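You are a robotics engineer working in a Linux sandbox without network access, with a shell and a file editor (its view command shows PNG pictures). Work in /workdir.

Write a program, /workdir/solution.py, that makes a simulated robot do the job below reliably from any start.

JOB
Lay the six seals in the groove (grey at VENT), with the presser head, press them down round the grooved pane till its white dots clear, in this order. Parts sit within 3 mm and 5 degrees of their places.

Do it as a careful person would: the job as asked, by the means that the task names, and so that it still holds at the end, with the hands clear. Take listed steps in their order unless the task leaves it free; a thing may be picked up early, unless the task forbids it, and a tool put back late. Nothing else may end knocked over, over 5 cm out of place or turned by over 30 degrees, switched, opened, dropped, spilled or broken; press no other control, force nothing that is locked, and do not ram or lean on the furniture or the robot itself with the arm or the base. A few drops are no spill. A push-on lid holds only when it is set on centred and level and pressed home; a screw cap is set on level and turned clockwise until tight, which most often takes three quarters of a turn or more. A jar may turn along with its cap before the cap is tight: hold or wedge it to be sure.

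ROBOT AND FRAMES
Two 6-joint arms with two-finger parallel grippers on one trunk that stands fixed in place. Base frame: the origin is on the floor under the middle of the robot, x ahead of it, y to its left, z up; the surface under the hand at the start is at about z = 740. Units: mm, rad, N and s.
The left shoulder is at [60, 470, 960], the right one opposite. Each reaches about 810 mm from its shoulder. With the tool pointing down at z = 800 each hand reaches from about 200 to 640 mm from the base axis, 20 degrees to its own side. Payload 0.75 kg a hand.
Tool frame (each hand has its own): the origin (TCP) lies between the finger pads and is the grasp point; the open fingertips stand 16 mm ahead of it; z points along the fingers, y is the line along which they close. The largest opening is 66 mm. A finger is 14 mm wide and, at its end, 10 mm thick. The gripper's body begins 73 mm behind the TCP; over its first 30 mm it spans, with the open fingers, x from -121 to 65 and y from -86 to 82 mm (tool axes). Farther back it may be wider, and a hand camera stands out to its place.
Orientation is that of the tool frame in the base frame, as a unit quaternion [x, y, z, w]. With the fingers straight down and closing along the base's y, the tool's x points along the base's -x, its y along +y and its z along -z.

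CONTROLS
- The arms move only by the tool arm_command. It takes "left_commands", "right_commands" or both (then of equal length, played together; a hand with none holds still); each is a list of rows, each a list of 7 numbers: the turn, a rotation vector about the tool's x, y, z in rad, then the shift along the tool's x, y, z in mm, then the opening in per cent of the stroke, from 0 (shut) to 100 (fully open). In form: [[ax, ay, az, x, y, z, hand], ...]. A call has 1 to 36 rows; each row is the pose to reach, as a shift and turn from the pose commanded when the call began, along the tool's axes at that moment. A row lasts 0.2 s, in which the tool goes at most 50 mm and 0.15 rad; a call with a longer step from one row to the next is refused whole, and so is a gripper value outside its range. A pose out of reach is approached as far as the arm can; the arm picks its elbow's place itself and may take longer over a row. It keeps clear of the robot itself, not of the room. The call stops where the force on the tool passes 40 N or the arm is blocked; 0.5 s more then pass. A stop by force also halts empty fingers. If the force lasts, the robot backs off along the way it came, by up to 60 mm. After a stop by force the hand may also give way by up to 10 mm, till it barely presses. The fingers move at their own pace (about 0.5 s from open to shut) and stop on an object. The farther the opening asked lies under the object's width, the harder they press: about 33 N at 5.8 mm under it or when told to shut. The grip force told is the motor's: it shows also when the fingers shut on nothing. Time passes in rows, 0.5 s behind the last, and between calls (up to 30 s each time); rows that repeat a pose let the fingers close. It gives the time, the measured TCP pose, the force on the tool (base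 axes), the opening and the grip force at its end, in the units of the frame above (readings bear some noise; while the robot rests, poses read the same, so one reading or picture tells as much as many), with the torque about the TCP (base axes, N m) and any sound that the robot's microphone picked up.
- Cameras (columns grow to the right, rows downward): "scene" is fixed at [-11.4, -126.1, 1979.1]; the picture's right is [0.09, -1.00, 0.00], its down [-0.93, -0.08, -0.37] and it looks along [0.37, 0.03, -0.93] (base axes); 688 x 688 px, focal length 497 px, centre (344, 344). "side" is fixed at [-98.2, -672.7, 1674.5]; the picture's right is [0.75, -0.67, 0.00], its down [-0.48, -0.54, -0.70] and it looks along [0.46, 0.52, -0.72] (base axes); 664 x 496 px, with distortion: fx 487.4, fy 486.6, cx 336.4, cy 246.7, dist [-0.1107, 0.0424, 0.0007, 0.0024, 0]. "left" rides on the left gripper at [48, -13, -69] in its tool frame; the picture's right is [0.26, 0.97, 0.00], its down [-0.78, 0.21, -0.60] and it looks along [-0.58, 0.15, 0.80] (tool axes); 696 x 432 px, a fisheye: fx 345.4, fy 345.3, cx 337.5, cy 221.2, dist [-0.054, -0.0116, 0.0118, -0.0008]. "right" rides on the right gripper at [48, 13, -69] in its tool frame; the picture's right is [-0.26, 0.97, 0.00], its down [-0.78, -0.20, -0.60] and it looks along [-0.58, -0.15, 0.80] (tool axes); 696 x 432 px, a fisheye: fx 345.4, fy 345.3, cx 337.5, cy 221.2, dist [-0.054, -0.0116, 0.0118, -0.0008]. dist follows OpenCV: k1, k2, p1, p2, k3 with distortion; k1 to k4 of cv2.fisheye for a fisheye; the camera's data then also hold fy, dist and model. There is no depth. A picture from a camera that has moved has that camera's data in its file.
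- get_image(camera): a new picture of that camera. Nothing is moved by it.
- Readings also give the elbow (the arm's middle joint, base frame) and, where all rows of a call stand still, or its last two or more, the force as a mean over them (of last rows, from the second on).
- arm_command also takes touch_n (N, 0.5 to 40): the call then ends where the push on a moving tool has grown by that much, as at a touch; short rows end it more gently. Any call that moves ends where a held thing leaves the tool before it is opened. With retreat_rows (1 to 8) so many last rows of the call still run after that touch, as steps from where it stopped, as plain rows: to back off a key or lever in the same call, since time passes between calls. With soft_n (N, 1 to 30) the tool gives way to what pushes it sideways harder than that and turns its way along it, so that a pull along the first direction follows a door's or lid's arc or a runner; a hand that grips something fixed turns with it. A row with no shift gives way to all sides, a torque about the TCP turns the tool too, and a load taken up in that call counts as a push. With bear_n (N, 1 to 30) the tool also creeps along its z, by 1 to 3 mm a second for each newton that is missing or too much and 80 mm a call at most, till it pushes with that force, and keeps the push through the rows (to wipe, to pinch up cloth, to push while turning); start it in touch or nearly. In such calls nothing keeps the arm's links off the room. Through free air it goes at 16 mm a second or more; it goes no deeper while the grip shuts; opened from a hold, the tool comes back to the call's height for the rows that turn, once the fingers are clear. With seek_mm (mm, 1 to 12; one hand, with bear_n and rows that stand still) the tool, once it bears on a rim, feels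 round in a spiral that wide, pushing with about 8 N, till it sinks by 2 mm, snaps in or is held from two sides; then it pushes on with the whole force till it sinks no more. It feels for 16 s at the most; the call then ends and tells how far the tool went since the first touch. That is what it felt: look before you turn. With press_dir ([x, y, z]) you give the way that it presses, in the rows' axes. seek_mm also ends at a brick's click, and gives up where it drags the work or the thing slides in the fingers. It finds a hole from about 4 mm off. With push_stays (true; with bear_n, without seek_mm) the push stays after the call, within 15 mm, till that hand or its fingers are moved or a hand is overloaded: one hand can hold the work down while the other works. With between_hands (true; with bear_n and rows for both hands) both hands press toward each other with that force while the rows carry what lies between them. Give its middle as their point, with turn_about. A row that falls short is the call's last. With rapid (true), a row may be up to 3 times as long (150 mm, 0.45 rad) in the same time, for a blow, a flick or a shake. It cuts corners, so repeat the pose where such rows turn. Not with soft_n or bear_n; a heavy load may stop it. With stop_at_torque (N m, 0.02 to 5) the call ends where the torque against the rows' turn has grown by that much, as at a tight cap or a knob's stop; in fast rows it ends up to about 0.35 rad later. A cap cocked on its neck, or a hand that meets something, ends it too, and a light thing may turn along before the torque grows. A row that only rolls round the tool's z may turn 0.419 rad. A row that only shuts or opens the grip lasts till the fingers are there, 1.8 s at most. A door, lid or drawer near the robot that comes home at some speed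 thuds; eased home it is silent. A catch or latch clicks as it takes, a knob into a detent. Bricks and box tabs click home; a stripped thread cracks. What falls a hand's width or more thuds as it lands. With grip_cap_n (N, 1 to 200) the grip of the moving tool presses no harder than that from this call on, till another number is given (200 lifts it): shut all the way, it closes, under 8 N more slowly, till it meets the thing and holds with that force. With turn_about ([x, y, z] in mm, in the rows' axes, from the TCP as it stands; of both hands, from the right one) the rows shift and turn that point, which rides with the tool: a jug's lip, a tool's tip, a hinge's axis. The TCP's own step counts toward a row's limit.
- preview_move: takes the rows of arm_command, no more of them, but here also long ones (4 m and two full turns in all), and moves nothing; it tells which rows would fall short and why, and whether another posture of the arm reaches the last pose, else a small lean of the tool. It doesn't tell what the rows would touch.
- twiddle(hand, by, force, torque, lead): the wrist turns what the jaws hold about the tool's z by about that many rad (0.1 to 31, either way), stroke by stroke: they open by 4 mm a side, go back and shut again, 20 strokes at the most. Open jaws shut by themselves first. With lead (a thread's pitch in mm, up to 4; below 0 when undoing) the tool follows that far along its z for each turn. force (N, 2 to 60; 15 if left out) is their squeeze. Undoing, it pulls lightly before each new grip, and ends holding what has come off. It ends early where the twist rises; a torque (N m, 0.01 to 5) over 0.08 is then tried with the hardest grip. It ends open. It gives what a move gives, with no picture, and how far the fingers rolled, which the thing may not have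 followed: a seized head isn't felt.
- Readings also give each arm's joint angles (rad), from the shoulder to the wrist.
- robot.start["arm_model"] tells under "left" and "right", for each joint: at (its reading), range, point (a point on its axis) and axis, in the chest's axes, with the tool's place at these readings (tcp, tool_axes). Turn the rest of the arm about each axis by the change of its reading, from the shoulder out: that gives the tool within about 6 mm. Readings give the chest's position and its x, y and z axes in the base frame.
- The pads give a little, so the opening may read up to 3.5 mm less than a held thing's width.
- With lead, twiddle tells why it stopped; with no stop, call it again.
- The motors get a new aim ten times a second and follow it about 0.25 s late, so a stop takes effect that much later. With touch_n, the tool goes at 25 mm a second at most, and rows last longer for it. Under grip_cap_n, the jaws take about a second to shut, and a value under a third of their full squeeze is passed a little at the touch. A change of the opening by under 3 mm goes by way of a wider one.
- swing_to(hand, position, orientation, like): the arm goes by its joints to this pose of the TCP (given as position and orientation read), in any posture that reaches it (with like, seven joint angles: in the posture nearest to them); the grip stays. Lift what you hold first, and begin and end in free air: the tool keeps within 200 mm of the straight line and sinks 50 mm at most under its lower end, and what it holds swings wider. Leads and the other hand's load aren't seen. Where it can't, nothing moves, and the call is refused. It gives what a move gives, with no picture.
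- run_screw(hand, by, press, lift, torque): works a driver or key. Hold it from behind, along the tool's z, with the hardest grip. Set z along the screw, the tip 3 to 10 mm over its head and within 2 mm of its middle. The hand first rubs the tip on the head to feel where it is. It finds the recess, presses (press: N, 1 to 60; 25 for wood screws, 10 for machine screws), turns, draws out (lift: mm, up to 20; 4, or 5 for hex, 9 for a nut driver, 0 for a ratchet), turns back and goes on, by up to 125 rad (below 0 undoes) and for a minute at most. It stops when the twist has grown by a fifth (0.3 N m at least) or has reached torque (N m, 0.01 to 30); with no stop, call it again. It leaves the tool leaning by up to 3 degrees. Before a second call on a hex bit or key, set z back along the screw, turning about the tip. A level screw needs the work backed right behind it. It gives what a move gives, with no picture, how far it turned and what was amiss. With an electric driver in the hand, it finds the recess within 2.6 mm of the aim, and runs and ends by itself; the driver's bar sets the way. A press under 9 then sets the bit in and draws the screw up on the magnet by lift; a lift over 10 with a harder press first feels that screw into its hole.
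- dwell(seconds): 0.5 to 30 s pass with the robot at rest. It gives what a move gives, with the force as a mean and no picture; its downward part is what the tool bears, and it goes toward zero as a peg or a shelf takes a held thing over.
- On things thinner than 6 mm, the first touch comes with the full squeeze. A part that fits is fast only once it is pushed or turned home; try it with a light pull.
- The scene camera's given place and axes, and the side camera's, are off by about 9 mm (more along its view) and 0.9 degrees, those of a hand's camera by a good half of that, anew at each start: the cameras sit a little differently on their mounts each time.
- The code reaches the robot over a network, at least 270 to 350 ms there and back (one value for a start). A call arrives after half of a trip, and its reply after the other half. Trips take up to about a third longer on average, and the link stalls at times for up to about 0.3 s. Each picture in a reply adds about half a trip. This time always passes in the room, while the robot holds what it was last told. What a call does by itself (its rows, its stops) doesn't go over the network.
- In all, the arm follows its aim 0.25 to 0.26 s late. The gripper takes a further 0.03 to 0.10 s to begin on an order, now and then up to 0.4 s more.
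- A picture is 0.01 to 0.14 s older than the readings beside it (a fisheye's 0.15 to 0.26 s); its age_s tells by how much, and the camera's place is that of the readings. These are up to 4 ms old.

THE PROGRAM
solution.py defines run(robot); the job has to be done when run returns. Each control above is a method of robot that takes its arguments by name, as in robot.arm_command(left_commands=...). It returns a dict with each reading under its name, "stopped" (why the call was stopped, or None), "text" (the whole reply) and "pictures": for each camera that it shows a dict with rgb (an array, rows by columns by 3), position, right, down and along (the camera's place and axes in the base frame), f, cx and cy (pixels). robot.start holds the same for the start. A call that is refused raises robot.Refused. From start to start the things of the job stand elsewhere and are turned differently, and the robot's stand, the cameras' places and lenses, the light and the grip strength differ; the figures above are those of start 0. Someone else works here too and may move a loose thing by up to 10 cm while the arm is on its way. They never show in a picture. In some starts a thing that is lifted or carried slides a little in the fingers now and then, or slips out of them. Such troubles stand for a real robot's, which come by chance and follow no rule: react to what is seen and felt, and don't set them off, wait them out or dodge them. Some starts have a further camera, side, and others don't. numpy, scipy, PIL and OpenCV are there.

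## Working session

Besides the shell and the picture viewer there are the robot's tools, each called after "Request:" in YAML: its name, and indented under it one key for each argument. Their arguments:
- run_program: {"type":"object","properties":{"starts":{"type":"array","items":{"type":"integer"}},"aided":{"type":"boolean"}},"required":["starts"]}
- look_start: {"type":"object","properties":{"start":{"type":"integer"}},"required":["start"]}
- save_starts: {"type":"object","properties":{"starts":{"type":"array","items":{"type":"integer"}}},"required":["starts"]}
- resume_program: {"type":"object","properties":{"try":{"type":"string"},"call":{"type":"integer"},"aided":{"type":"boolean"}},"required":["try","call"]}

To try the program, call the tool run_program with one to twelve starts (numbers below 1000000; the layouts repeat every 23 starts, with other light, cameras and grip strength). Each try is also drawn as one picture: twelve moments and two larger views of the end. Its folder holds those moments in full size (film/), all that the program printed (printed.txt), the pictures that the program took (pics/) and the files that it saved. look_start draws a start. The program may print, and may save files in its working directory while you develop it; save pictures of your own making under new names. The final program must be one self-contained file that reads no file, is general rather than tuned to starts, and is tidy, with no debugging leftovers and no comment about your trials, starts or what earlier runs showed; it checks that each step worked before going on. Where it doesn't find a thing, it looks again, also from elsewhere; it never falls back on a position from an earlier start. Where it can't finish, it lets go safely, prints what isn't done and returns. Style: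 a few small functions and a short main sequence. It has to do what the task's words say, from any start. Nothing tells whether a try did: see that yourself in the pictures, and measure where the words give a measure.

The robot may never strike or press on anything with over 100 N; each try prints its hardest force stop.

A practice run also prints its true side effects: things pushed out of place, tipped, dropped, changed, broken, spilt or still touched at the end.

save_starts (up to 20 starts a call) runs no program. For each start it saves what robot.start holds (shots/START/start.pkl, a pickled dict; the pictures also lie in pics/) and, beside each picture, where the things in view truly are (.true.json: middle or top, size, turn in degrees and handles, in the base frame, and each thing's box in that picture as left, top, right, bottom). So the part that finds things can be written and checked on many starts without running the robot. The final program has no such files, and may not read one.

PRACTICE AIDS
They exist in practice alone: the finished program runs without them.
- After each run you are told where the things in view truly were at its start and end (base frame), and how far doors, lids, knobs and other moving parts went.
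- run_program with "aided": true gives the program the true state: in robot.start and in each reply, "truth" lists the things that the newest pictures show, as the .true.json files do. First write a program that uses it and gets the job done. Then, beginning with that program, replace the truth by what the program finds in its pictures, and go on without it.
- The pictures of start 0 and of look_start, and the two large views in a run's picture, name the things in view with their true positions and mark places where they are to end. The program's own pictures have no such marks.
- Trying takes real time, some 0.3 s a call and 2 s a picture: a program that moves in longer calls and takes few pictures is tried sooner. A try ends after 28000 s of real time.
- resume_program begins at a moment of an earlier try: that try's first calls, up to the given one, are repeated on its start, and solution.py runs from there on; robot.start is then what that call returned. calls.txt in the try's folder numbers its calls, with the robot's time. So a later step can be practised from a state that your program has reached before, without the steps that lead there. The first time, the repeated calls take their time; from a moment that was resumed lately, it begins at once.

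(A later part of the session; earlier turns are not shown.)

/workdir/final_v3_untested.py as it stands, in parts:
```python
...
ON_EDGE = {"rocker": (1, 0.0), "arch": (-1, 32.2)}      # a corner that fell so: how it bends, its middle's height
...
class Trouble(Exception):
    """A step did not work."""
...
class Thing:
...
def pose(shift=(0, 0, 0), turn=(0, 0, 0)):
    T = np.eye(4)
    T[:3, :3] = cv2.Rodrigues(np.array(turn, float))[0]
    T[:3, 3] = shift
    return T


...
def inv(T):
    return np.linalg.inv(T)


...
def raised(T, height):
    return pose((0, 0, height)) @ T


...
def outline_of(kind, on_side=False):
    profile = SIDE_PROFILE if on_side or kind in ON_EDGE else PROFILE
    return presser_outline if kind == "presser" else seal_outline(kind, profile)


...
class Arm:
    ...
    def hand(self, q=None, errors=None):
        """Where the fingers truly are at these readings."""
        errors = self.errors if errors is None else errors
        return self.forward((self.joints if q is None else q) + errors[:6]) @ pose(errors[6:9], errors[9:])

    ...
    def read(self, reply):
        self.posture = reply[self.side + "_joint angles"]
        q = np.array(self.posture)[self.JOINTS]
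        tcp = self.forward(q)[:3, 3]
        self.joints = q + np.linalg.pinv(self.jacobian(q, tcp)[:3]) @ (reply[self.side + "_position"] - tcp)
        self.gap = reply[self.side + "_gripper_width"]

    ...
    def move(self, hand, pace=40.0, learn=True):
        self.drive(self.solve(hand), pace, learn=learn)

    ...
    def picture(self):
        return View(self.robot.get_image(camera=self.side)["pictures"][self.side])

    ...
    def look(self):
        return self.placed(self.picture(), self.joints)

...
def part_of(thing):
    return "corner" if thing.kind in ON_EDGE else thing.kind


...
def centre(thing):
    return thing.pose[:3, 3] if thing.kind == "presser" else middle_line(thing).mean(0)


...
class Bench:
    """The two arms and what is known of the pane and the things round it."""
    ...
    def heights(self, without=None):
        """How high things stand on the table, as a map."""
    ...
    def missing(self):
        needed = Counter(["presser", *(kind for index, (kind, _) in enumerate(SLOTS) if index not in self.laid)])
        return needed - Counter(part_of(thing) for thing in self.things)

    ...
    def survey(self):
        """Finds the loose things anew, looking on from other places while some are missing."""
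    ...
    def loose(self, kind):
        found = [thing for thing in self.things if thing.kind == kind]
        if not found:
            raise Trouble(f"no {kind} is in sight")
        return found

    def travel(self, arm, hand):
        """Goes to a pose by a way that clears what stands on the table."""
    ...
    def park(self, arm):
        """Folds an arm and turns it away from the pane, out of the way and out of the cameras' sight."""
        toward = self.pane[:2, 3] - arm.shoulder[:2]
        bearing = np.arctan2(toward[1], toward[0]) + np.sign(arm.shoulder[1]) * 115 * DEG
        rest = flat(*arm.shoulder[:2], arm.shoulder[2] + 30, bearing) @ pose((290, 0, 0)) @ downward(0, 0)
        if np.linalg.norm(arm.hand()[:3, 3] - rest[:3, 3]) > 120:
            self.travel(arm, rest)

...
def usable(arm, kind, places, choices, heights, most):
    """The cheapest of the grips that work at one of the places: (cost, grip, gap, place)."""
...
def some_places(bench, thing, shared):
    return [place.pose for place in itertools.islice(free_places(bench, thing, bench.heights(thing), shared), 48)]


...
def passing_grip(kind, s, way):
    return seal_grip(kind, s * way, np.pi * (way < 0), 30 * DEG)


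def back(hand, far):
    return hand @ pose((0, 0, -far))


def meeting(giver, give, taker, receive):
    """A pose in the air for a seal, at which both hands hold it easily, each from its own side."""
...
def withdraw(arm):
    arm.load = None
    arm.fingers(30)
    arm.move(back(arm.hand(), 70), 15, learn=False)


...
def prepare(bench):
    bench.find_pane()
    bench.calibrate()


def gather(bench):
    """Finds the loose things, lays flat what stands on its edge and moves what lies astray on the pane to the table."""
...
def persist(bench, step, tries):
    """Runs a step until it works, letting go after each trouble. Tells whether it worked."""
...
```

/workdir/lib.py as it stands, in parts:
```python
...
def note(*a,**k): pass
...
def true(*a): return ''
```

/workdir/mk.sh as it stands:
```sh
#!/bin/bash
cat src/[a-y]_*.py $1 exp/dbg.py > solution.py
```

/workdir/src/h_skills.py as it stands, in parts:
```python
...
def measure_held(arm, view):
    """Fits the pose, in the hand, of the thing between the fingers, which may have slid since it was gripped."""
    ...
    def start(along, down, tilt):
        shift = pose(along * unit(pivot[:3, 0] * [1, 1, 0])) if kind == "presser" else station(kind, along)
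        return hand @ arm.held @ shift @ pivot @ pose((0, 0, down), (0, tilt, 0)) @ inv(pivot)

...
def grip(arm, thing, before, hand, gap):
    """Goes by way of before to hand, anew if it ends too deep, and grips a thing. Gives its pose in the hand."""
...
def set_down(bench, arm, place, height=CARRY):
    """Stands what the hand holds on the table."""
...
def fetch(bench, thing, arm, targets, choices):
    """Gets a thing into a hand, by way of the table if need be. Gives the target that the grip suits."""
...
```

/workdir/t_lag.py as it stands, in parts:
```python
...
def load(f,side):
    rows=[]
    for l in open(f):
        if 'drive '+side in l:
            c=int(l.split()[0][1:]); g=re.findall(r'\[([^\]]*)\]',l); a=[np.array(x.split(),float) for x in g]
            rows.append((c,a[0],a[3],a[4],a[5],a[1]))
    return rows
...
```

```bash
cd /workdir && cat > exp/e22.py <<'EOF'
def stand_up(bench, seal, kind, s=19):
    giver, taker = bench.arms
    way, height = ON_EDGE[kind]
    turn = inv(raised(pose((0, way * 7.75, 6), (way * np.pi / 2, 0, 0)), height))
    edge = Thing(kind, seal.pose)
    fetch(bench, seal, giver, some_places(bench, seal, True), [(0, passing_grip('corner', -19, w)) for w in (1, -1)])
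    bench.things.remove(seal)
    places = some_places(bench, edge, shared=True)
    receive = passing_grip(kind, -s, -np.sign(inv(giver.held)[0, 2])) @ pose((0, 0, 2))
    landings = usable(taker, kind, places, [(0, receive)], bench.heights(seal), 1)
    air = meeting(giver, inv(giver.held), taker, turn @ receive)
    bench.travel(giver, back(air @ inv(giver.held), 70))
    taker.opening = 40
    bench.travel(taker, back(air @ turn @ receive, 70))
    giver.move(air @ inv(giver.held), 15)
    offered = Thing(kind, giver.hand() @ measure_held(giver, giver.look()) @ turn)
    note("OFFERED", centre(offered), view=taker.look(), items=[(offered.pose, outline_of(kind))])
    taker.held = grip(taker, offered, back(offered.pose @ receive, 26), offered.pose @ receive, 40)
    taker.load = edge
    withdraw(giver)
    taker.move(back(taker.hand(), 70), 15)
    bench.park(giver)
    set_down(bench, taker, landings[0][3])
    taker.picture()
    note("=== STOOD", kind, centre(edge), true("corner", edge.pose))
def run(robot):
    bench = Bench(robot)
    prepare(bench)
    bench.survey()
    kind = ("rocker", "arch")[int(abs(robot.start["left_position"][0]) * 10) % 2]
    seal = min(bench.loose("corner"), key=lambda t: abs(t.pose[1, 3]))
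    try:
        stand_up(bench, seal, kind)
    except Trouble as t:
        note("=== COULD NOT STAND", t)
    def first(bench):
        gather(bench)
        note("=== GATHERED", [(t.kind, centre(t).round(), true(part_of(t), t.pose)) for t in bench.things])
        if any(t.kind in ON_EDGE for t in bench.things) or bench.missing():
            raise Trouble("still on edge")
    persist(bench, first, 4)
    persist(bench, clear_hands, 3)
EOF
./mk.sh exp/e22.py; python3 - <<'EOF'
import pickle,glob
for k in range(23):
    try: s=pickle.load(open('/workdir/shots/%d/start.pkl'%k,'rb'))
    except Exception: continue
    print(k,int(abs(s['left_position'][0])*10)%2, 'side' in s['pictures'],end=' | ')
EOF
```

```text
0 1 True | 1 1 True | 2 1 True | 3 1 True | 4 1 True | 5 1 True | 6 0 True | 7 1 True | 8 1 True | 9 0 True | 10 0 True | 11 1 True | 12 0 True | 13 1 True | 14 1 True | 15 0 True | 16 1 True | 17 1 True | 18 1 True | 19 0 True | 20 0 True | 21 1 True | 22 1 True | 
```

Request:
run_program:
  starts: [6,9,1,2]
  aided: true

```text
start 6: the program ran to its end; ended at 190 s after 74 calls; force stops 0; side effects: none; picture: runs/053_start6/film.png
truly, at the start (base frame, mm): corner seal middle [532.0, -30.0, 748.0], turned 150.0 degrees; corner seal middle [606.0, 520.0, 748.0], turned 71.0 degrees; corner seal middle [457.0, 425.0, 748.0], turned 174.0 degrees; corner seal middle [372.0, 34.0, 748.0], turned -158.0 degrees; straight seal middle [430.0, -92.0, 748.0], turned -169.0 degrees; vent seal middle [418.0, 599.0, 748.0], turned -38.0 degrees; presser head middle [627.0, -113.0, 769.0], turned 141.0 degrees; grooved pane middle [449.0, 260.0, 766.0], turned -90.0 degrees
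truly, at the end (base frame, mm): corner seal middle [532.0, -30.0, 748.0], turned 150.0 degrees; corner seal middle [606.0, 520.0, 748.0], turned 71.0 degrees; corner seal middle [457.0, 425.0, 748.0], turned 174.0 degrees; corner seal middle [397.0, -164.0, 762.0], turned 179.0 degrees; straight seal middle [430.0, -92.0, 748.0], turned -169.0 degrees; vent seal middle [418.0, 599.0, 748.0], turned -38.0 degrees; presser head middle [627.0, -113.0, 769.0], turned 141.0 degrees; grooved pane middle [449.0, 260.0, 766.0], turned -90.0 degrees

start 9: the program ran to its end; ended at 254 s after 113 calls; force stops 0; side effects: none; picture: runs/053_start9/film.png
truly, at the start (base frame, mm): corner seal middle [550.0, 81.0, 748.0], turned 97.0 degrees; corner seal middle [561.0, 551.0, 748.0], turned 54.0 degrees; corner seal middle [348.0, 457.0, 748.0], turned 168.0 degrees; corner seal middle [344.0, 102.0, 748.0], turned -13.0 degrees; straight seal middle [343.0, -60.0, 748.0], turned 73.0 degrees; vent seal middle [399.0, 609.0, 748.0], turned 145.0 degrees; presser head middle [569.0, -100.0, 769.0], turned -110.0 degrees; grooved pane middle [449.0, 260.0, 766.0], turned -90.0 degrees; seal leaflet middle [797.0, 260.0, 873.0], turned -90.0 degrees
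truly, at the end (base frame, mm): corner seal middle [462.0, -44.0, 748.0], turned 2.0 degrees; corner seal middle [561.0, 551.0, 748.0], turned 54.0 degrees; corner seal middle [348.0, 457.0, 748.0], turned 168.0 degrees; corner seal middle [344.0, 102.0, 748.0], turned -13.0 degrees; straight seal middle [314.0, 13.0, 748.0], turned 75.0 degrees; vent seal middle [399.0, 609.0, 748.0], turned 145.0 degrees; presser head middle [569.0, -100.0, 769.0], turned -110.0 degrees; grooved pane middle [449.0, 260.0, 766.0], turned -90.0 degrees

start 1: the program ran to its end; ended at 190 s after 74 calls; force stops 0; side effects: none; picture: runs/053_start1/film.png
truly, at the start (base frame, mm): corner seal middle [545.0, 45.0, 748.0], turned 163.0 degrees; corner seal middle [520.0, 470.0, 748.0], turned -126.0 degrees; corner seal middle [346.0, 445.0, 748.0], turned -155.0 degrees; corner seal middle [414.0, -38.0, 748.0], turned 159.0 degrees; straight seal middle [349.0, -124.0, 748.0], turned 178.0 degrees; vent seal middle [409.0, 608.0, 748.0], turned -33.0 degrees; presser head middle [616.0, -58.0, 769.0], turned -143.0 degrees; grooved pane middle [449.0, 260.0, 766.0], turned -90.0 degrees
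truly, at the end (base frame, mm): corner seal middle [479.0, 31.0, 762.0], turned 1.0 degrees; corner seal middle [520.0, 470.0, 748.0], turned -126.0 degrees; corner seal middle [346.0, 445.0, 748.0], turned -155.0 degrees; corner seal middle [414.0, -38.0, 748.0], turned 159.0 degrees; straight seal middle [349.0, -124.0, 748.0], turned 178.0 degrees; vent seal middle [409.0, 608.0, 748.0], turned -33.0 degrees; presser head middle [616.0, -58.0, 769.0], turned -143.0 degrees; grooved pane middle [449.0, 260.0, 766.0], turned -90.0 degrees

start 2: the program ran to its end; ended at 120 s after 47 calls; force stops 0; side effects: none; picture: runs/053_start2/film.png
truly, at the start (base frame, mm): corner seal middle [496.0, 29.0, 748.0], turned -114.0 degrees; corner seal middle [534.0, 474.0, 748.0], turned 145.0 degrees; corner seal middle [335.0, 448.0, 748.0], turned 92.0 degrees; corner seal middle [327.0, 121.0, 748.0], turned 98.0 degrees; straight seal middle [420.0, -39.0, 748.0], turned 125.0 degrees; vent seal middle [431.0, 641.0, 748.0], turned 131.0 degrees; presser head middle [593.0, -90.0, 769.0], turned -41.0 degrees; grooved pane middle [449.0, 260.0, 766.0], turned -90.0 degrees
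truly, at the end (base frame, mm): corner seal middle [518.0, -18.0, 748.0], turned -118.0 degrees; corner seal middle [534.0, 474.0, 748.0], turned 145.0 degrees; corner seal middle [335.0, 448.0, 748.0], turned 92.0 degrees; corner seal middle [327.0, 121.0, 748.0], turned 98.0 degrees; straight seal middle [420.0, -39.0, 748.0], turned 125.0 degrees; vent seal middle [431.0, 641.0, 748.0], turned 131.0 degrees; presser head middle [593.0, -90.0, 769.0], turned -41.0 degrees; grooved pane middle [449.0, 260.0, 766.0], turned -90.0 degrees
```

```bash
cd /workdir && for s in 6 9 1 2; do echo "== $s"; grep -vE "drive|solve| pane |fingers" runs/053_start$s/out.txt | cut -c1-330; done
```

```text
== 6
#34 t84  survey [('corner', [383.0, 36.0, 740.0]), ('corner', [603.0, 520.0, 740.0]), ('corner', [535.0, -28.0, 740.0]), ('straight', [438.0, -87.0, 740.0]), ('vent', [420.0, 594.0, 740.0]), ('corner', [463.0, 421.0, 740.0]), ('presser', [630.0, -105.0, 740.0])] {}
#37 t100  spot [('corner', array([374.,  30., 740.]))]
#37 t100 [v11] measure corner 0.95 105 [ 4.05 -0.32  0.33  0.   -0.01  0.03] [377.38  29.41 740.31] TRUE [372.0, 34.0, 748.0] yaw -158.0 tilt 0 z [740.0, 755.0]
#37 t100  PLAN corner left 0.00 [-26.   5.  22.] lean 30.00 36.00 [312.   3. 740.]
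#39 t104 [v12] measure corner 0.94 89 [-1.16  0.49  0.22 -0.    0.   -0.  ] [376.23  29.91 740.54] TRUE [372.0, 34.0, 748.0] yaw -158.0 tilt 0 z [740.0, 755.0]
#43 t111  gripped 11.80 [-0.22 -0.23 -0.75]
#45 t113 [v13] held 0.85 46 [-0.85 -0.05  1.48  0.02  0.19 -0.13]
#51 t135 [v14] held 0.88 42 [-0.65 -0.11  3.37 -0.15  2.65 -3.7 ]
#52 t135 [v15] OFFERED [ 329.13   -1.65 1002.69]
#56 t144  gripped 14.50 [ 0.46 -0.94 -0.77]
#65 t169 [v16] held 0.61 44 [ 2.58 -0.2  -0.83 -0.14  1.88 -1.64]
#71 t179  === STOOD rocker [ 396.   -165.    753.54] TRUE [397.0, -164.0, 762.0] yaw 179.0 tilt 90 z [731.0, 793.0]
#74 t189  survey [('corner', [603.0, 520.0, 740.0]), ('corner', [535.0, -28.0, 740.0]), ('corner', [412.0, -163.0, 740.0]), ('straight', [438.0, -87.0, 740.0]), ('vent', [420.0, 594.0, 740.0]), ('corner', [463.0, 421.0, 740.0]), ('presser', [630.0, -105.0, 740.0])] {}
#74 t189  === GATHERED [('corner', array([603., 520., 740.]), 'TRUE [606.0, 520.0, 748.0] yaw 71.0 tilt 0 z [740.0, 755.0]'), ('corner', array([535., -28., 740.]), 'TRUE [532.0, -30.0, 748.0] yaw 150.0 tilt 0 z [740.0, 755.0]'), ('corner', array([ 412., -163.,  740.]), 'TRUE [397.0, -164.0, 762.0] yaw 179.0 tilt 90 z [731.0, 793
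== 9
#36 t84  survey [('corner', [347.0, 108.0, 740.0]), ('corner', [564.0, 556.0, 740.0]), ('corner', [544.0, 76.0, 740.0]), ('corner', [348.0, 453.0, 740.0]), ('straight', [336.0, -63.0, 740.0]), ('vent', [402.0, 609.0, 740.0]), ('presser', [564.0, -105.0, 740.0])] {}
#39 t99  spot [('corner', array([546.,  80., 740.]))]
#39 t99 [v11] measure corner 0.99 82 [ 1.31  2.15  0.03 -0.   -0.   -0.05] [547.84  81.69 740.03] TRUE [550.0, 81.0, 748.0] yaw 97.0 tilt 0 z [740.0, 755.0]
#39 t99 [v12] measure corner 0.91 100 [ 1.65  0.8  -1.1  -0.01  0.   -0.05] [548.18  80.38 738.88] TRUE [550.0, 81.0, 748.0] yaw 97.0 tilt 0 z [740.0, 755.0]
#39 t99 [v13] measure corner 0.91 100 [ 1.54  1.02 -0.71 -0.    0.   -0.05] [548.06  80.63 739.28] TRUE [550.0, 81.0, 748.0] yaw 97.0 tilt 0 z [740.0, 755.0]
#39 t99  PLAN corner left 3.35 [-3.  0. 23.] lean 12.00 36.00 [396. -18. 740.]
#41 t103 [v14] measure corner 0.98 87 [-0.39 -0.95 -0.35  0.01  0.    0.01] [547.45  80.83 739.69] TRUE [550.0, 81.0, 748.0] yaw 97.0 tilt 0 z [740.0, 755.0]
#45 t110  gripped 11.90 [0.55 0.09 2.62]
#48 t113 [v15] held 0.94 60 [-0.67 -0.15 -1.87  0.73 -0.62  1.59]
#50 t116 [v16] held 0.92 59 [-0.66 -0.13 -1.84  0.72 -0.62  1.75]
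#57 t128  spot [('corner', array([412., -12., 740.]))]
#57 t128 [v17] measure corner 0.96 106 [-2.27 -7.77 -0.18 -0.   -0.    0.05] [409.36 -19.57 739.83] TRUE [411.0, -19.0, 748.0] yaw 91.0 tilt 0 z [740.0, 755.0]
#57 t128  PLAN corner left 0.00 [-26.   5.  22.] lean 30.00 36.00 [396. -18. 740.]
#59 t132 [v18] measure corner 0.88 82 [ 0.22  1.5   1.12  0.    0.   -0.  ] [409.58 -18.13 740.89] TRUE [411.0, -19.0, 748.0] yaw 91.0 tilt 0 z [740.0, 755.0]
#63 t139  gripped 11.80 [ 0.29  0.36 -0.73]
#65 t141 [v19] held 0.94 49 [-1.17 -0.17  2.   -0.06 -0.28 -1.49]
#70 t158 [v20] held 0.92 47 [-1.15 -0.19  1.91 -0.15 -0.14 -1.65]
#71 t158 [v21] OFFERED [ 326.6    -0.8  1007.31]
#75 t166  gripped 14.70 [-0.75 -0.48 -0.38]
#83 t187 [v22] held 0.81 57 [ 0.95 -0.09  0.57  0.76  1.51  1.15]
#89 t196  === STOOD rocker [459.   -18.   753.54] TRUE [459.0, -19.0, 762.0] yaw 60.0 tilt 90 z [731.0, 793.0]
#92 t204  survey [('corner', [347.0, 108.0, 740.0]), ('corner', [564.0, 556.0, 740.0]), ('corner', [348.0, 453.0, 740.0]), ('straight', [459.0, -24.0, 740.0]), ('straight', [309.0, 12.0, 740.0]), ('vent', [402.0, 609.0, 740.0]), ('presser', [564.0, -105.0, 740.0])] {'corner': 1}
#92 t204  survey [('corner', [347.0, 108.0, 740.0]), ('corner', [564.0, 556.0, 740.0]), ('corner', [348.0, 453.0, 740.0]), ('rocker', [450.0, -24.0, 754.0]), ('straight', [309.0, 12.0, 740.0]), ('vent', [402.0, 609.0, 740.0]), ('presser', [564.0, -105.0, 740.0])] {}
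#95 t218  spot [('rocker', array([459., -24., 754.]))]
#95 t218 [v23] measure rocker 0.98 108 [ 0.82  5.42  1.25  0.1  -0.06  0.07] [459.07 -19.98 754.69] 
#95 t218  PLAN rocker right 0.35 [ 3.  0. 22.] lean 3.27 36.00 [459. -18. 750.]
#97 t223 [v24] measure rocker 1.00 88 [-0.09  0.5  -1.27  0.   -0.   -0.  ] [458.95 -19.54 753.42] 
#101 t230  gripped 14.50 [3.19 2.35 4.06]
#103 t232 [v25] held 0.98 57 [ 0.14  0.21 -0.3   0.84  1.    0.21]
#105 t237 [v26] held 1.00 57 [ 0.42  0.22 -0.32  0.82  0.98  0.04]
#113 t253  survey [('corner', [347.0, 108.0, 740.0]), ('corner', [456.0, -43.0, 740.0]), ('corner', [564.0, 556.0, 740.0]), ('corner', [348.0, 453.0, 740.0]), ('straight', [309.0, 12.0, 740.0]), ('vent', [402.0, 609.0, 740.0]), ('presser', [564.0, -105.0, 740.0])] {}
#113 t253  === GATHERED [('corner', array([347., 108., 740.]), 'TRUE [344.0, 102.0, 748.0] yaw -13.0 tilt 0 z [740.0, 755.0]'), ('corner', array([456., -43., 740.]), 'TRUE [462.0, -44.0, 748.0] yaw 2.0 tilt 0 z [740.0, 755.0]'), ('corner', array([564., 556., 740.]), 'TRUE [561.0, 551.0, 748.0] yaw 54.0 tilt 0 z [740.0, 755.0]'),
== 1
#34 t86  survey [('corner', [352.0, 435.0, 740.0]), ('corner', [530.0, 458.0, 740.0]), ('corner', [410.0, -48.0, 740.0]), ('corner', [541.0, 33.0, 740.0]), ('straight', [348.0, -132.0, 740.0]), ('vent', [414.0, 600.0, 740.0]), ('presser', [615.0, -66.0, 740.0])] {}
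#37 t102  spot [('corner', array([538.,  42., 740.]))]
#37 t102 [v12] measure corner 0.96 106 [ 6.68 -4.1  -0.63 -0.    0.    0.05] [544.44  37.95 739.35] TRUE [545.0, 45.0, 748.0] yaw 163.0 tilt 0 z [740.0, 755.0]
#37 t102  PLAN corner left 0.00 [-26.   5.  22.] lean 30.00 36.00 [291.   3. 740.]
#39 t105 [v13] measure corner 0.90 94 [ 1.01 -0.75  0.28 -0.   -0.    0.  ] [545.43  37.21 739.6 ] TRUE [545.0, 45.0, 748.0] yaw 163.0 tilt 0 z [740.0, 755.0]
#44 t114  gripped 11.80 [-1.43  0.41 -0.43]
#46 t116 [v14] held 0.96 48 [-0.3  -0.28  0.74  0.02  0.35 -0.49]
#51 t136 [v15] held 0.90 46 [-0.1  -0.24  0.7  -0.02  0.6  -0.62]
#52 t136 [v16] OFFERED [343.62   8.65 988.01]
#56 t145  gripped 14.40 [0.06 0.59 0.72]
#65 t167 [v17] held 0.12 7 [-15.74   0.22 -25.94  -0.03  -1.34   1.14]
#65 t167 [v18] held 0.18 10 [-23.32   0.3   -4.53   0.11  20.56   1.14]
#71 t180  === STOOD arch [480.    24.   760.49] TRUE [479.0, 31.0, 762.0] yaw 1.0 tilt 90 z [740.0, 784.0]
#74 t190  survey [('corner', [352.0, 435.0, 740.0]), ('corner', [530.0, 458.0, 740.0]), ('corner', [410.0, -48.0, 740.0]), ('corner', [490.0, 19.0, 740.0]), ('straight', [348.0, -132.0, 740.0]), ('vent', [414.0, 600.0, 740.0]), ('presser', [615.0, -66.0, 740.0])] {}
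#74 t190  === GATHERED [('corner', array([352., 435., 740.]), 'TRUE [346.0, 445.0, 748.0] yaw -155.0 tilt 0 z [740.0, 755.0]'), ('corner', array([530., 458., 740.]), 'TRUE [520.0, 470.0, 748.0] yaw -126.0 tilt 0 z [740.0, 755.0]'), ('corner', array([410., -48., 740.]), 'TRUE [414.0, -38.0, 748.0] yaw 159.0 tilt 0 z [740.0, 755.0
== 2
#36 t86  survey [('corner', [514.0, 24.0, 740.0]), ('corner', [337.0, 438.0, 740.0]), ('corner', [337.0, 115.0, 740.0]), ('corner', [535.0, 466.0, 740.0]), ('straight', [435.0, -45.0, 740.0]), ('vent', [435.0, 636.0, 740.0]), ('presser', [606.0, -90.0, 740.0])] {}
#39 t101  spot [('corner', array([502.,  21., 740.]))]
#39 t101 [v11] measure corner 0.96 97 [ 3.76  3.18  0.28 -0.01  0.    0.02] [505.29  23.47 740.25] TRUE [496.0, 29.0, 748.0] yaw -114.0 tilt 0 z [740.0, 755.0]
#39 t101  PLAN corner left 0.61 [26.  5. 22.] lean 30.00 36.00 [354. -39. 740.]
#41 t105 [v12] measure corner 0.00 0 [0. 0. 0. 0. 0. 0.] [505.29  23.47 740.25] TRUE [518.0, -18.0, 748.0] yaw -118.0 tilt 0 z [740.0, 755.0]
#41 t105  === COULD NOT STAND the corner is not where it was
#47 t119  survey [('corner', [538.0, -27.0, 740.0]), ('corner', [337.0, 438.0, 740.0]), ('corner', [337.0, 115.0, 740.0]), ('corner', [535.0, 466.0, 740.0]), ('straight', [435.0, -45.0, 740.0]), ('vent', [435.0, 636.0, 740.0]), ('presser', [606.0, -90.0, 740.0])] {}
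#47 t119  === GATHERED [('corner', array([538., -27., 740.]), 'TRUE [518.0, -18.0, 748.0] yaw -118.0 tilt 0 z [740.0, 755.0]'), ('corner', array([337., 438., 740.]), 'TRUE [335.0, 448.0, 748.0] yaw 92.0 tilt 0 z [740.0, 755.0]'), ('corner', array([337., 115., 740.]), 'TRUE [327.0, 121.0, 748.0] yaw 98.0 tilt 0 z [740.0, 755.0]')
```

```bash
cd /workdir && python3 - <<'EOF'
s=open('exp/e22.py').read()
i=s.index('    def first(bench):')
s=s[:i]+'''    if not persist(bench, seal_pane, 12): print("NOT DONE")
    if bench.home is not None: persist(bench, return_presser, 4)
    persist(bench, clear_hands, 3)
'''
open('exp/e23.py','w').write(s)
EOF
./mk.sh exp/e23.py
```

```text
(no output)
```

Request:
run_program:
  starts: [6,1,3,10]
  aided: true

```text
start 6: the program ran to its end; ended at 1613 s after 742 calls; force stops 0; side effects: none; picture: runs/054_start6/film.png
truly, at the start (base frame, mm): corner seal middle [532.0, -30.0, 748.0], turned 150.0 degrees; corner seal middle [606.0, 520.0, 748.0], turned 71.0 degrees; corner seal middle [457.0, 425.0, 748.0], turned 174.0 degrees; corner seal middle [372.0, 34.0, 748.0], turned -158.0 degrees; straight seal middle [430.0, -92.0, 748.0], turned -169.0 degrees; vent seal middle [418.0, 599.0, 748.0], turned -38.0 degrees; presser head middle [627.0, -113.0, 769.0], turned 141.0 degrees; grooved pane middle [449.0, 260.0, 766.0], turned -90.0 degrees
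truly, at the end (base frame, mm): corner seal middle [507.0, 147.0, 774.0], turned -135.0 degrees; corner seal middle [506.0, 373.0, 774.0], turned -44.0 degrees; corner seal middle [391.0, 373.0, 774.0], turned 45.0 degrees; corner seal middle [390.0, 148.0, 774.0], turned 134.0 degrees; straight seal middle [539.0, 260.0, 774.0], turned -90.0 degrees; vent seal middle [359.0, 261.0, 774.0], turned 90.0 degrees; presser head middle [627.0, -113.0, 769.0], turned 138.0 degrees; grooved pane middle [449.0, 260.0, 766.0], turned -90.0 degrees
Trouble in seal_pane: the corner is not where it was
Trouble in seal_pane: the corner is not where it was
Trouble in seal_pane: the corner is not where it was
Trouble in seal_pane: no way was found to take the corner
Trouble in seal_pane: the fingers missed the corner

start 1: the program ran to its end; ended at 1083 s after 403 calls; force stops 0; side effects: none; picture: runs/054_start1/film.png
truly, at the start (base frame, mm): corner seal middle [545.0, 45.0, 748.0], turned 163.0 degrees; corner seal middle [520.0, 470.0, 748.0], turned -126.0 degrees; corner seal middle [346.0, 445.0, 748.0], turned -155.0 degrees; corner seal middle [414.0, -38.0, 748.0], turned 159.0 degrees; straight seal middle [349.0, -124.0, 748.0], turned 178.0 degrees; vent seal middle [409.0, 608.0, 748.0], turned -33.0 degrees; presser head middle [616.0, -58.0, 769.0], turned -143.0 degrees; grooved pane middle [449.0, 260.0, 766.0], turned -90.0 degrees
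truly, at the end (base frame, mm): corner seal middle [562.0, 50.0, 762.0], turned 59.0 degrees; corner seal middle [508.0, 373.0, 774.0], turned -46.0 degrees; corner seal middle [507.0, 147.0, 774.0], turned -135.0 degrees; corner seal middle [390.0, 373.0, 774.0], turned 46.0 degrees; straight seal middle [349.0, -124.0, 748.0], turned 178.0 degrees; vent seal middle [409.0, 608.0, 748.0], turned -33.0 degrees; presser head middle [616.0, -58.0, 769.0], turned -143.0 degrees; grooved pane middle [449.0, 260.0, 766.0], turned -90.0 degrees
Trouble in seal_pane: the corner is not where it was
Trouble in seal_pane: the corner is not where it was
Trouble in seal_pane: the corner is not where it was
Trouble in seal_pane: the corner is not where it was
Trouble in seal_pane: the corner is not where it was
Trouble in seal_pane: the corner is not where it was
Trouble in seal_pane: the corner is not where it was
Trouble in seal_pane: the corner is not where it was
Trouble in seal_pane: the corner is not where it was
Trouble in seal_pane: the corner is not where it was
Trouble in seal_pane: the corner is not where it was
Trouble in seal_pane: no way was found to take the corner
NOT DONE

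start 3: the program ran to its end; ended at 842 s after 329 calls; force stops 0; side effects: none; picture: runs/054_start3/film.png
truly, at the start (base frame, mm): corner seal middle [573.0, 12.0, 748.0], turned 154.0 degrees; corner seal middle [537.0, 403.0, 748.0], turned -30.0 degrees; corner seal middle [328.0, 356.0, 748.0], turned 20.0 degrees; corner seal middle [383.0, -59.0, 748.0], turned -158.0 degrees; straight seal middle [376.0, -176.0, 748.0], turned 9.0 degrees; vent seal middle [387.0, 489.0, 748.0], turned 119.0 degrees; presser head middle [663.0, -163.0, 769.0], turned 118.0 degrees; grooved pane middle [449.0, 189.0, 766.0], turned -90.0 degrees
truly, at the end (base frame, mm): corner seal middle [578.0, -3.0, 762.0], turned 59.0 degrees; corner seal middle [391.0, 302.0, 774.0], turned 44.0 degrees; corner seal middle [507.0, 302.0, 774.0], turned -46.0 degrees; corner seal middle [507.0, 76.0, 774.0], turned -135.0 degrees; straight seal middle [376.0, -176.0, 748.0], turned 9.0 degrees; vent seal middle [386.0, 494.0, 748.0], turned 121.0 degrees; presser head middle [663.0, -163.0, 769.0], turned 118.0 degrees; grooved pane middle [449.0, 189.0, 766.0], turned -90.0 degrees
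Trouble in seal_pane: the corner is not where it was
Trouble in seal_pane: the corner is not where it was
Trouble in seal_pane: the arch is not where it was
Trouble in seal_pane: the arch is not where it was
Trouble in seal_pane: the arch is not where it was
Trouble in seal_pane: the arch is not where it was
Trouble in seal_pane: the arch is not where it was
Trouble in seal_pane: the arch is not where it was
Trouble in seal_pane: the arch is not where it was
Trouble in seal_pane: the corner is not where it was
Trouble in seal_pane: the corner is not where it was
Trouble in seal_pane: the corner is not where it was
NOT DONE

start 10: the program ran to its end; ended at 995 s after 471 calls; force stops 0; side effects: none; picture: runs/054_start10/film.png
truly, at the start (base frame, mm): corner seal middle [555.0, 6.0, 748.0], turned -70.0 degrees; corner seal middle [607.0, 440.0, 748.0], turned 113.0 degrees; corner seal middle [415.0, 381.0, 748.0], turned -13.0 degrees; corner seal middle [411.0, -40.0, 748.0], turned 168.0 degrees; straight seal middle [364.0, -124.0, 748.0], turned -8.0 degrees; vent seal middle [359.0, 541.0, 748.0], turned 30.0 degrees; presser head middle [655.0, -111.0, 769.0], turned 142.0 degrees; grooved pane middle [449.0, 189.0, 766.0], turned -90.0 degrees
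truly, at the end (base frame, mm): corner seal middle [391.0, 77.0, 774.0], turned 135.0 degrees; corner seal middle [507.0, 303.0, 774.0], turned -45.0 degrees; corner seal middle [391.0, 302.0, 774.0], turned 45.0 degrees; corner seal middle [507.0, 76.0, 774.0], turned -135.0 degrees; straight seal middle [539.0, 189.0, 774.0], turned -90.0 degrees; vent seal middle [359.0, 188.0, 774.0], turned -90.0 degrees; presser head middle [657.0, -110.0, 769.0], turned 143.0 degrees; grooved pane middle [449.0, 189.0, 766.0], turned -90.0 degrees
Trouble in seal_pane: the rocker is not where it was
Trouble in seal_pane: the corner is not where it was
Trouble in seal_pane: the straight is not where it was
```

```bash
cd /workdir && for s in 1 3; do echo "== $s"; grep -E "STOOD|TROUBLE|survey|spot|measure|PLAN|=== " runs/054_start$s/out.txt | sed -n '/STOOD/,$p' | sed 's/, 740.0\]/]/g; s/\.0//g; s/array//g' | cut -c1-210 | awk 'NR==1 || NR>22' | head -60; done
```

```text
== 1
#70 t177  === STOOD arch [564.    45.   760.49] TRUE [562, 50, 762] yaw 59 tilt 90 z [740, 784]
#162 t361 [v49] measure corner 0.36 30 [-42.98  -2.35  38.37  -0.14  -0.36   0.53] [527.3   33.38 773.68] TRUE [562, 50, 762] yaw 59 tilt 90 z [740, 784]
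#162 t361 [v50] measure corner 0.13 10 [-4.3  47.42  0.12  0.   -0.    0.51] [5658  83.63 740.12] TRUE [562, 50, 762] yaw 59 tilt 90 z [740, 784]
#164 t364  spot []
#164 t364 [v51] measure corner 0.15 13 [-8.11 -5.79 -0.64 -0.    0.   -0.21] [564.52  38.67 739.37] TRUE [562, 50, 762] yaw 59 tilt 90 z [740, 784]
#164 t364 [v52] measure corner 0.37 25 [-40.89 -20.93  539   0.1   -0.35   06] [530.38  20.84 789.81] TRUE [562, 50, 762] yaw 59 tilt 90 z [740, 784]
#164 t364 [v53] measure corner 0.20 19 [-8.95 20.12 -0.17  0.   -0.    09] [561.61  61.45 739.83] TRUE [562, 50, 762] yaw 59 tilt 90 z [740, 784]
#164 t364  TROUBLE the corner is not where it was ['seal_pane', 'lay_seals', 'lay_seal', 'fetch', 'inspect']
#167 t374  survey [('straight', [348, -129]), ('vent', [414, 603]), ('presser', [615, -63])] {'corner': 1}
#167 t374  survey [('straight', [348, -129]), ('vent', [414, 603]), ('presser', [615, -63])] {'corner': 1}
#167 t374  survey [('straight', [348, -129]), ('vent', [414, 603]), ('presser', [615, -63])] {'corner': 1}
#168 t374  survey [('vent', [411, 603]), ('straight', [351, -117]), ('presser', [624, -78])] {'corner': 1}
#168 t374  survey [('vent', [411, 603]), ('straight', [351, -117]), ('presser', [624, -78])] {'corner': 1}
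#168 t374  survey [('vent', [411, 603]), ('straight', [351, -117]), ('presser', [624, -78])] {'corner': 1}
#171 t390  survey [] {'corner': 1}
#173 t394  survey [] {'corner': 1}
#175 t397  survey [] {'corner': 1}
#177 t400  survey [('vent', [411, 603])] {'corner': 1}
#179 t407  survey [('corner', [570, 44])] {}
#179 t407  === SLOT 3
#184 t426  spot []
#184 t426 [v54] measure corner 0.17 19 [ 3.24 -2.16  0.28 -0.    0.   -01] [572.93  42.37 740.27] TRUE [562, 50, 762] yaw 59 tilt 90 z [740, 784]
#184 t426 [v55] measure corner 0.46 51 [-24.89 -15.31   9.67   0.6    0.11   0.18] [543.8   25.69 754.98] TRUE [562, 50, 762] yaw 59 tilt 90 z [740, 784]
#184 t426 [v56] measure corner 0.22 23 [-8.41 -4.78  0.63  01 -0.    08] [560.54  38.85 740.68] TRUE [562, 50, 762] yaw 59 tilt 90 z [740, 784]
#186 t429  spot []
#186 t429 [v57] measure corner 0.21 18 [-8.44 -5.76 -0.42  0.   -0.   -0.19] [562.96  40.32 739.59] TRUE [562, 50, 762] yaw 59 tilt 90 z [740, 784]
#186 t429 [v58] measure corner 0.62 48 [-27.87 -14.1    9.17   0.71   0.46   0.19] [542.71  25.24 757.96] TRUE [562, 50, 762] yaw 59 tilt 90 z [740, 784]
#186 t429 [v59] measure corner 0.22 18 [-15.72  -6.83  -0.33  -0.    -0.     0.11] [5533  36.54 739.66] TRUE [562, 50, 762] yaw 59 tilt 90 z [740, 784]
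#186 t429  TROUBLE the corner is not where it was ['seal_pane', 'lay_seals', 'lay_seal', 'fetch', 'inspect']
#189 t439  survey [('straight', [348, -129]), ('vent', [414, 603]), ('presser', [615, -63])] {'corner': 1}
#189 t439  survey [('straight', [348, -129]), ('vent', [414, 603]), ('presser', [615, -63])] {'corner': 1}
#189 t439  survey [('straight', [348, -129]), ('vent', [414, 603]), ('presser', [615, -63])] {'corner': 1}
#190 t439  survey [('vent', [414, 603]), ('straight', [351, -117]), ('presser', [624, -78])] {'corner': 1}
#190 t439  survey [('vent', [414, 603]), ('straight', [351, -117]), ('presser', [624, -78])] {'corner': 1}
#190 t439  survey [('vent', [414, 603]), ('straight', [351, -117]), ('presser', [624, -78])] {'corner': 1}
#193 t456  survey [] {'corner': 1}
#195 t459  survey [] {'corner': 1}
#197 t463  survey [] {'corner': 1}
#199 t466  survey [('vent', [411, 603])] {'corner': 1}
#201 t472  survey [('corner', [578, 40])] {}
#201 t472  === SLOT 3
#206 t492  spot [('corner', ([595.,  69., 740.]))]
#206 t492 [v60] measure corner 0.21 18 [ 6.92  9.34  0.75 -0.    0.    05] [601.33  77.34 740.76] TRUE [562, 50, 762] yaw 59 tilt 90 z [740, 784]
#206 t492 [v61] measure corner 0.63 46 [-43.62 -16.56  28.27   0.64   0.16   0.37] [550.32  46.18 7721] TRUE [562, 50, 762] yaw 59 tilt 90 z [740, 784]
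#206 t492 [v62] measure corner 0.18 14 [11.99 24.42  0.2   0.   -0.    0.28] [605.56  89.63 740.2 ] TRUE [562, 50, 762] yaw 59 tilt 90 z [740, 784]
#208 t495  spot []
#208 t495 [v63] measure corner 0.15 17 [-10.17  -1.6   -08   0.    -0.     05] [584.22  66.35 739.92] TRUE [562, 50, 762] yaw 59 tilt 90 z [740, 784]
#208 t495 [v64] measure corner 0.61 67 [-23.83  -7.12  301  -0.79  -1.28   08] [580.58  54.68 757.55] TRUE [562, 50, 762] yaw 59 tilt 90 z [740, 784]
#208 t495 [v65] measure corner 0.17 19 [-6.83  4.78 -08 -0.   -0.    02] [587.73  73.13 739.91] TRUE [562, 50, 762] yaw 59 tilt 90 z [740, 784]
#208 t495  TROUBLE the corner is not where it was ['seal_pane', 'lay_seals', 'lay_seal', 'fetch', 'inspect']
#211 t505  survey [('straight', [348, -129]), ('vent', [414, 606]), ('presser', [615, -63])] {'corner': 1}
#211 t505  survey [('straight', [348, -129]), ('vent', [414, 606]), ('presser', [615, -63])] {'corner': 1}
#211 t505  survey [('straight', [348, -129]), ('vent', [414, 606]), ('presser', [615, -63])] {'corner': 1}
#212 t505  survey [('vent', [414, 603]), ('straight', [351, -117]), ('presser', [624, -78])] {'corner': 1}
#212 t505  survey [('vent', [414, 603]), ('straight', [351, -117]), ('presser', [624, -78])] {'corner': 1}
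#212 t505  survey [('vent', [414, 603]), ('straight', [351, -117]), ('presser', [624, -78])] {'corner': 1}
#215 t521  survey [] {'corner': 1}
#217 t525  survey [] {'corner': 1}
#219 t528  survey [] {'corner': 1}
#221 t532  survey [('vent', [411, 603])] {'corner': 1}
== 3
#76 t180  === STOOD arch [585.     3.   760.49] TRUE [578, -3, 762] yaw 59 tilt 90 z [740, 784]
#149 t333  PLAN corner left 0.30 [-12.   1.  22.] lean 00 360 [383. 316. 766.]
#151 t336 [v40] measure corner 0.97 98 [-0.18 -0.2   19 -0.   -0.    0.  ] [460.64 402.67 741.24] TRUE [454, 398, 748] yaw -36 tilt 0 z [740, 755]
#173 t381  === SLOT 3
#178 t397  spot []
#178 t397 [v48] measure corner 0.21 23 [-1.55  8.14 -03 -0.   -0.    0.18] [586.57   6.42 739.96] TRUE [578, -3, 762] yaw 59 tilt 90 z [740, 784]
#178 t397 [v49] measure corner 0.28 28 [-5.32  8.82 12.86  0.21 -05  0.28] [582.41   5.8  753.25] TRUE [578, -3, 762] yaw 59 tilt 90 z [740, 784]
#178 t397 [v50] measure corner 0.16 18 [ 9.61 267  05  0.   -0.    0.23] [597.51  23.7  7402] TRUE [578, -3, 762] yaw 59 tilt 90 z [740, 784]
#180 t400  spot []
#180 t400 [v51] measure corner 0.11 9 [-3.66  5.53  0.26  0.   -0.   -05] [585.75   6.41 740.26] TRUE [578, -3, 762] yaw 59 tilt 90 z [740, 784]
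#180 t400 [v52] measure corner 0.40 24 [-26.95 -218   05   0.45   0.26  -0.27] [564.84 -19.46 745.88] TRUE [578, -3, 762] yaw 59 tilt 90 z [740, 784]
#180 t400 [v53] measure corner 0.27 18 [-21.77 -16.19   0.14   0.    -0.    -0.31] [569.75 -12.83 740.15] TRUE [578, -3, 762] yaw 59 tilt 90 z [740, 784]
#180 t400  TROUBLE the corner is not where it was ['seal_pane', 'lay_seals', 'lay_seal', 'fetch', 'inspect']
#183 t409  survey [('vent', [390, 495]), ('straight', [381, -168]), ('presser', [666, -156])] {'corner': 1}
#183 t409  survey [('vent', [390, 495]), ('straight', [381, -168]), ('presser', [666, -156])] {'corner': 1}
#183 t409  survey [('arch', [577, 0, 760]), ('arch', [388, 491, 760]), ('straight', [381, -168]), ('presser', [666, -156])] {}
#186 t424  spot [('arch', ([576., -13., 760.]))]
#186 t424 [v54] measure arch 0.29 32 [ 13  3.58 29.76  0.18 -0.15 -01] [574.11 -12.82 789.68] 
#186 t424 [v55] measure arch 0.75 83 [11.19 16.54 -1.6   02 -01 -0.  ] [587.15   3.47 758.89] 
#186 t424 [v56] measure arch 0.75 82 [ 9.51 14.27  06  0.   -0.   -0.  ] [585.65   1.49 760.55] 
#188 t426  spot [('arch', ([587.,   7., 760.]))]
#188 t426 [v57] measure arch 0.24 24 [ 3.87 11.87 29.35  01 -03 -04] [590.48  18.18 789.83] 
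#188 t426 [v58] measure arch 0.76 72 [ 4.88  6.81 -5.15 -0.24  0.12 -07] [594.63  18.26 754.6 ] 
#188 t426 [v59] measure arch 0.74 60 [-22 -3.56 -0.71 -0.    0.   -07] [585.17   37 759.77] 
#188 t426  PLAN arch right 4.39 [-38.   0.  46.] lean 54.64 360 [396. -39. 740.]
#190 t434 [v60] measure arch 0.13 14 [ 1.82  6.67 31.21 -0.    01  02] [596.47  24.99 785.79] 
#190 t434  TROUBLE the arch is not where it was ['seal_pane', 'gather', 'tip_over', 'fetch', 'take']
#193 t443  survey [('vent', [390, 495]), ('straight', [381, -168]), ('presser', [666, -156])] {'corner': 1}
#193 t443  survey [('vent', [390, 495]), ('straight', [381, -168]), ('presser', [666, -156])] {'corner': 1}
#193 t443  survey [('arch', [577, 0, 760]), ('arch', [388, 491, 760]), ('straight', [381, -168]), ('presser', [666, -156])] {}
#196 t458  spot [('arch', ([577.,  -9., 760.]))]
#196 t458 [v61] measure arch 0.28 31 [-0.68  1.95 31.68  0.21 -0.16  02] [573.37 -11.84 791.45] 
#196 t458 [v62] measure arch 0.75 83 [ 6.41  8.44  1.76 -03  02 -01] [5841  -0.49 762.23] 
#196 t458 [v63] measure arch 0.75 82 [ 8.63 11.58  0.28  0.   -0.   -0.  ] [585.84   26 760.77] 
#198 t460  spot [('arch', ([587.,   7., 760.]))]
#198 t460 [v64] measure arch 0.24 23 [ 1.24  7.97 29.63  08 -06 -04] [587.44  13.32 7902] 
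#198 t460 [v65] measure arch 0.92 70 [-16 -19 -5.96  0.12 -03 -06] [585.59   3.35 754.37] 
#198 t460 [v66] measure arch 0.75 61 [-2.54 -4.33 -0.1  -0.   -0.   -07] [584.85   2.61 760.39] 
#198 t460  PLAN arch right 3.61 [21. -0. 52.] lean 33.82 360 [396. -39. 740.]
#200 t468 [v67] measure arch 0.24 23 [-2.21 -2.57 29.85  02 -02  01] [5839   0.39 784.15] 
#200 t468  TROUBLE the arch is not where it was ['seal_pane', 'gather', 'tip_over', 'fetch', 'take']
#203 t476  survey [('vent', [390, 495]), ('straight', [381, -168]), ('presser', [666, -156])] {'corner': 1}
#203 t476  survey [('vent', [390, 495]), ('straight', [381, -168]), ('presser', [666, -156])] {'corner': 1}
#203 t476  survey [('arch', [577, 0, 760]), ('arch', [388, 491, 760]), ('straight', [381, -168]), ('presser', [666, -156])] {}
#206 t491  spot [('arch', ([579.,  -7., 760.]))]
#206 t491 [v68] measure arch 0.28 31 [-1.4  -0.57 26.92  0.17 -0.13  0.  ] [574.97 -11.32 786.94] 
#206 t491 [v69] measure arch 0.73 80 [ 9.11 11.9  -2.46  02 -01 -0.  ] [587.82   4.11 7582] 
#206 t491 [v70] measure arch 0.73 80 [ 6.66  8.65 -08  0.   -0.   -01] [585.66   1.29 760.41] 
#208 t494  spot [('arch', ([587.,   7., 760.]))]
#208 t494 [v71] measure arch 0.27 27 [ 3.21 11.88 294  02 -03 -03] [589.99  18.62 789.52] 
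#208 t494 [v72] measure arch 0.75 73 [ 5.51  6.9  -5.31 -0.26  0.12 -07] [595.45  19.1  754.36] 
#208 t494 [v73] measure arch 0.75 61 [-1.82 -3.74 -0.77 -0.    0.   -07] [585.56   3.34 759.72] 
#208 t494  PLAN arch right 5.17 [40.  0. 45.] lean -46.92 360 [396. -39. 740.]
#211 t506 [v74] measure arch 0.35 33 [ 5.84  6.51 31.64 -01  02 -01] [601.68  25.78 785.9 ] 
#211 t506  TROUBLE the arch is not where it was ['seal_pane', 'gather', 'tip_over', 'fetch', 'take']
#214 t515  survey [('vent', [390, 495]), ('straight', [381, -168]), ('presser', [666, -156])] {'corner': 1}
#214 t515  survey [('vent', [390, 495]), ('straight', [381, -168]), ('presser', [666, -156])] {'corner': 1}
#214 t515  survey [('arch', [577, 0, 760]), ('arch', [388, 491, 760]), ('straight', [381, -168]), ('presser', [666, -156])] {}
#217 t530  spot [('arch', ([577., -10., 760.]))]
#217 t530 [v75] measure arch 0.35 39 [-0.86  4.16 31.72  0.25 -0.16  05] [572.67 -10.98 791.3 ] 
```

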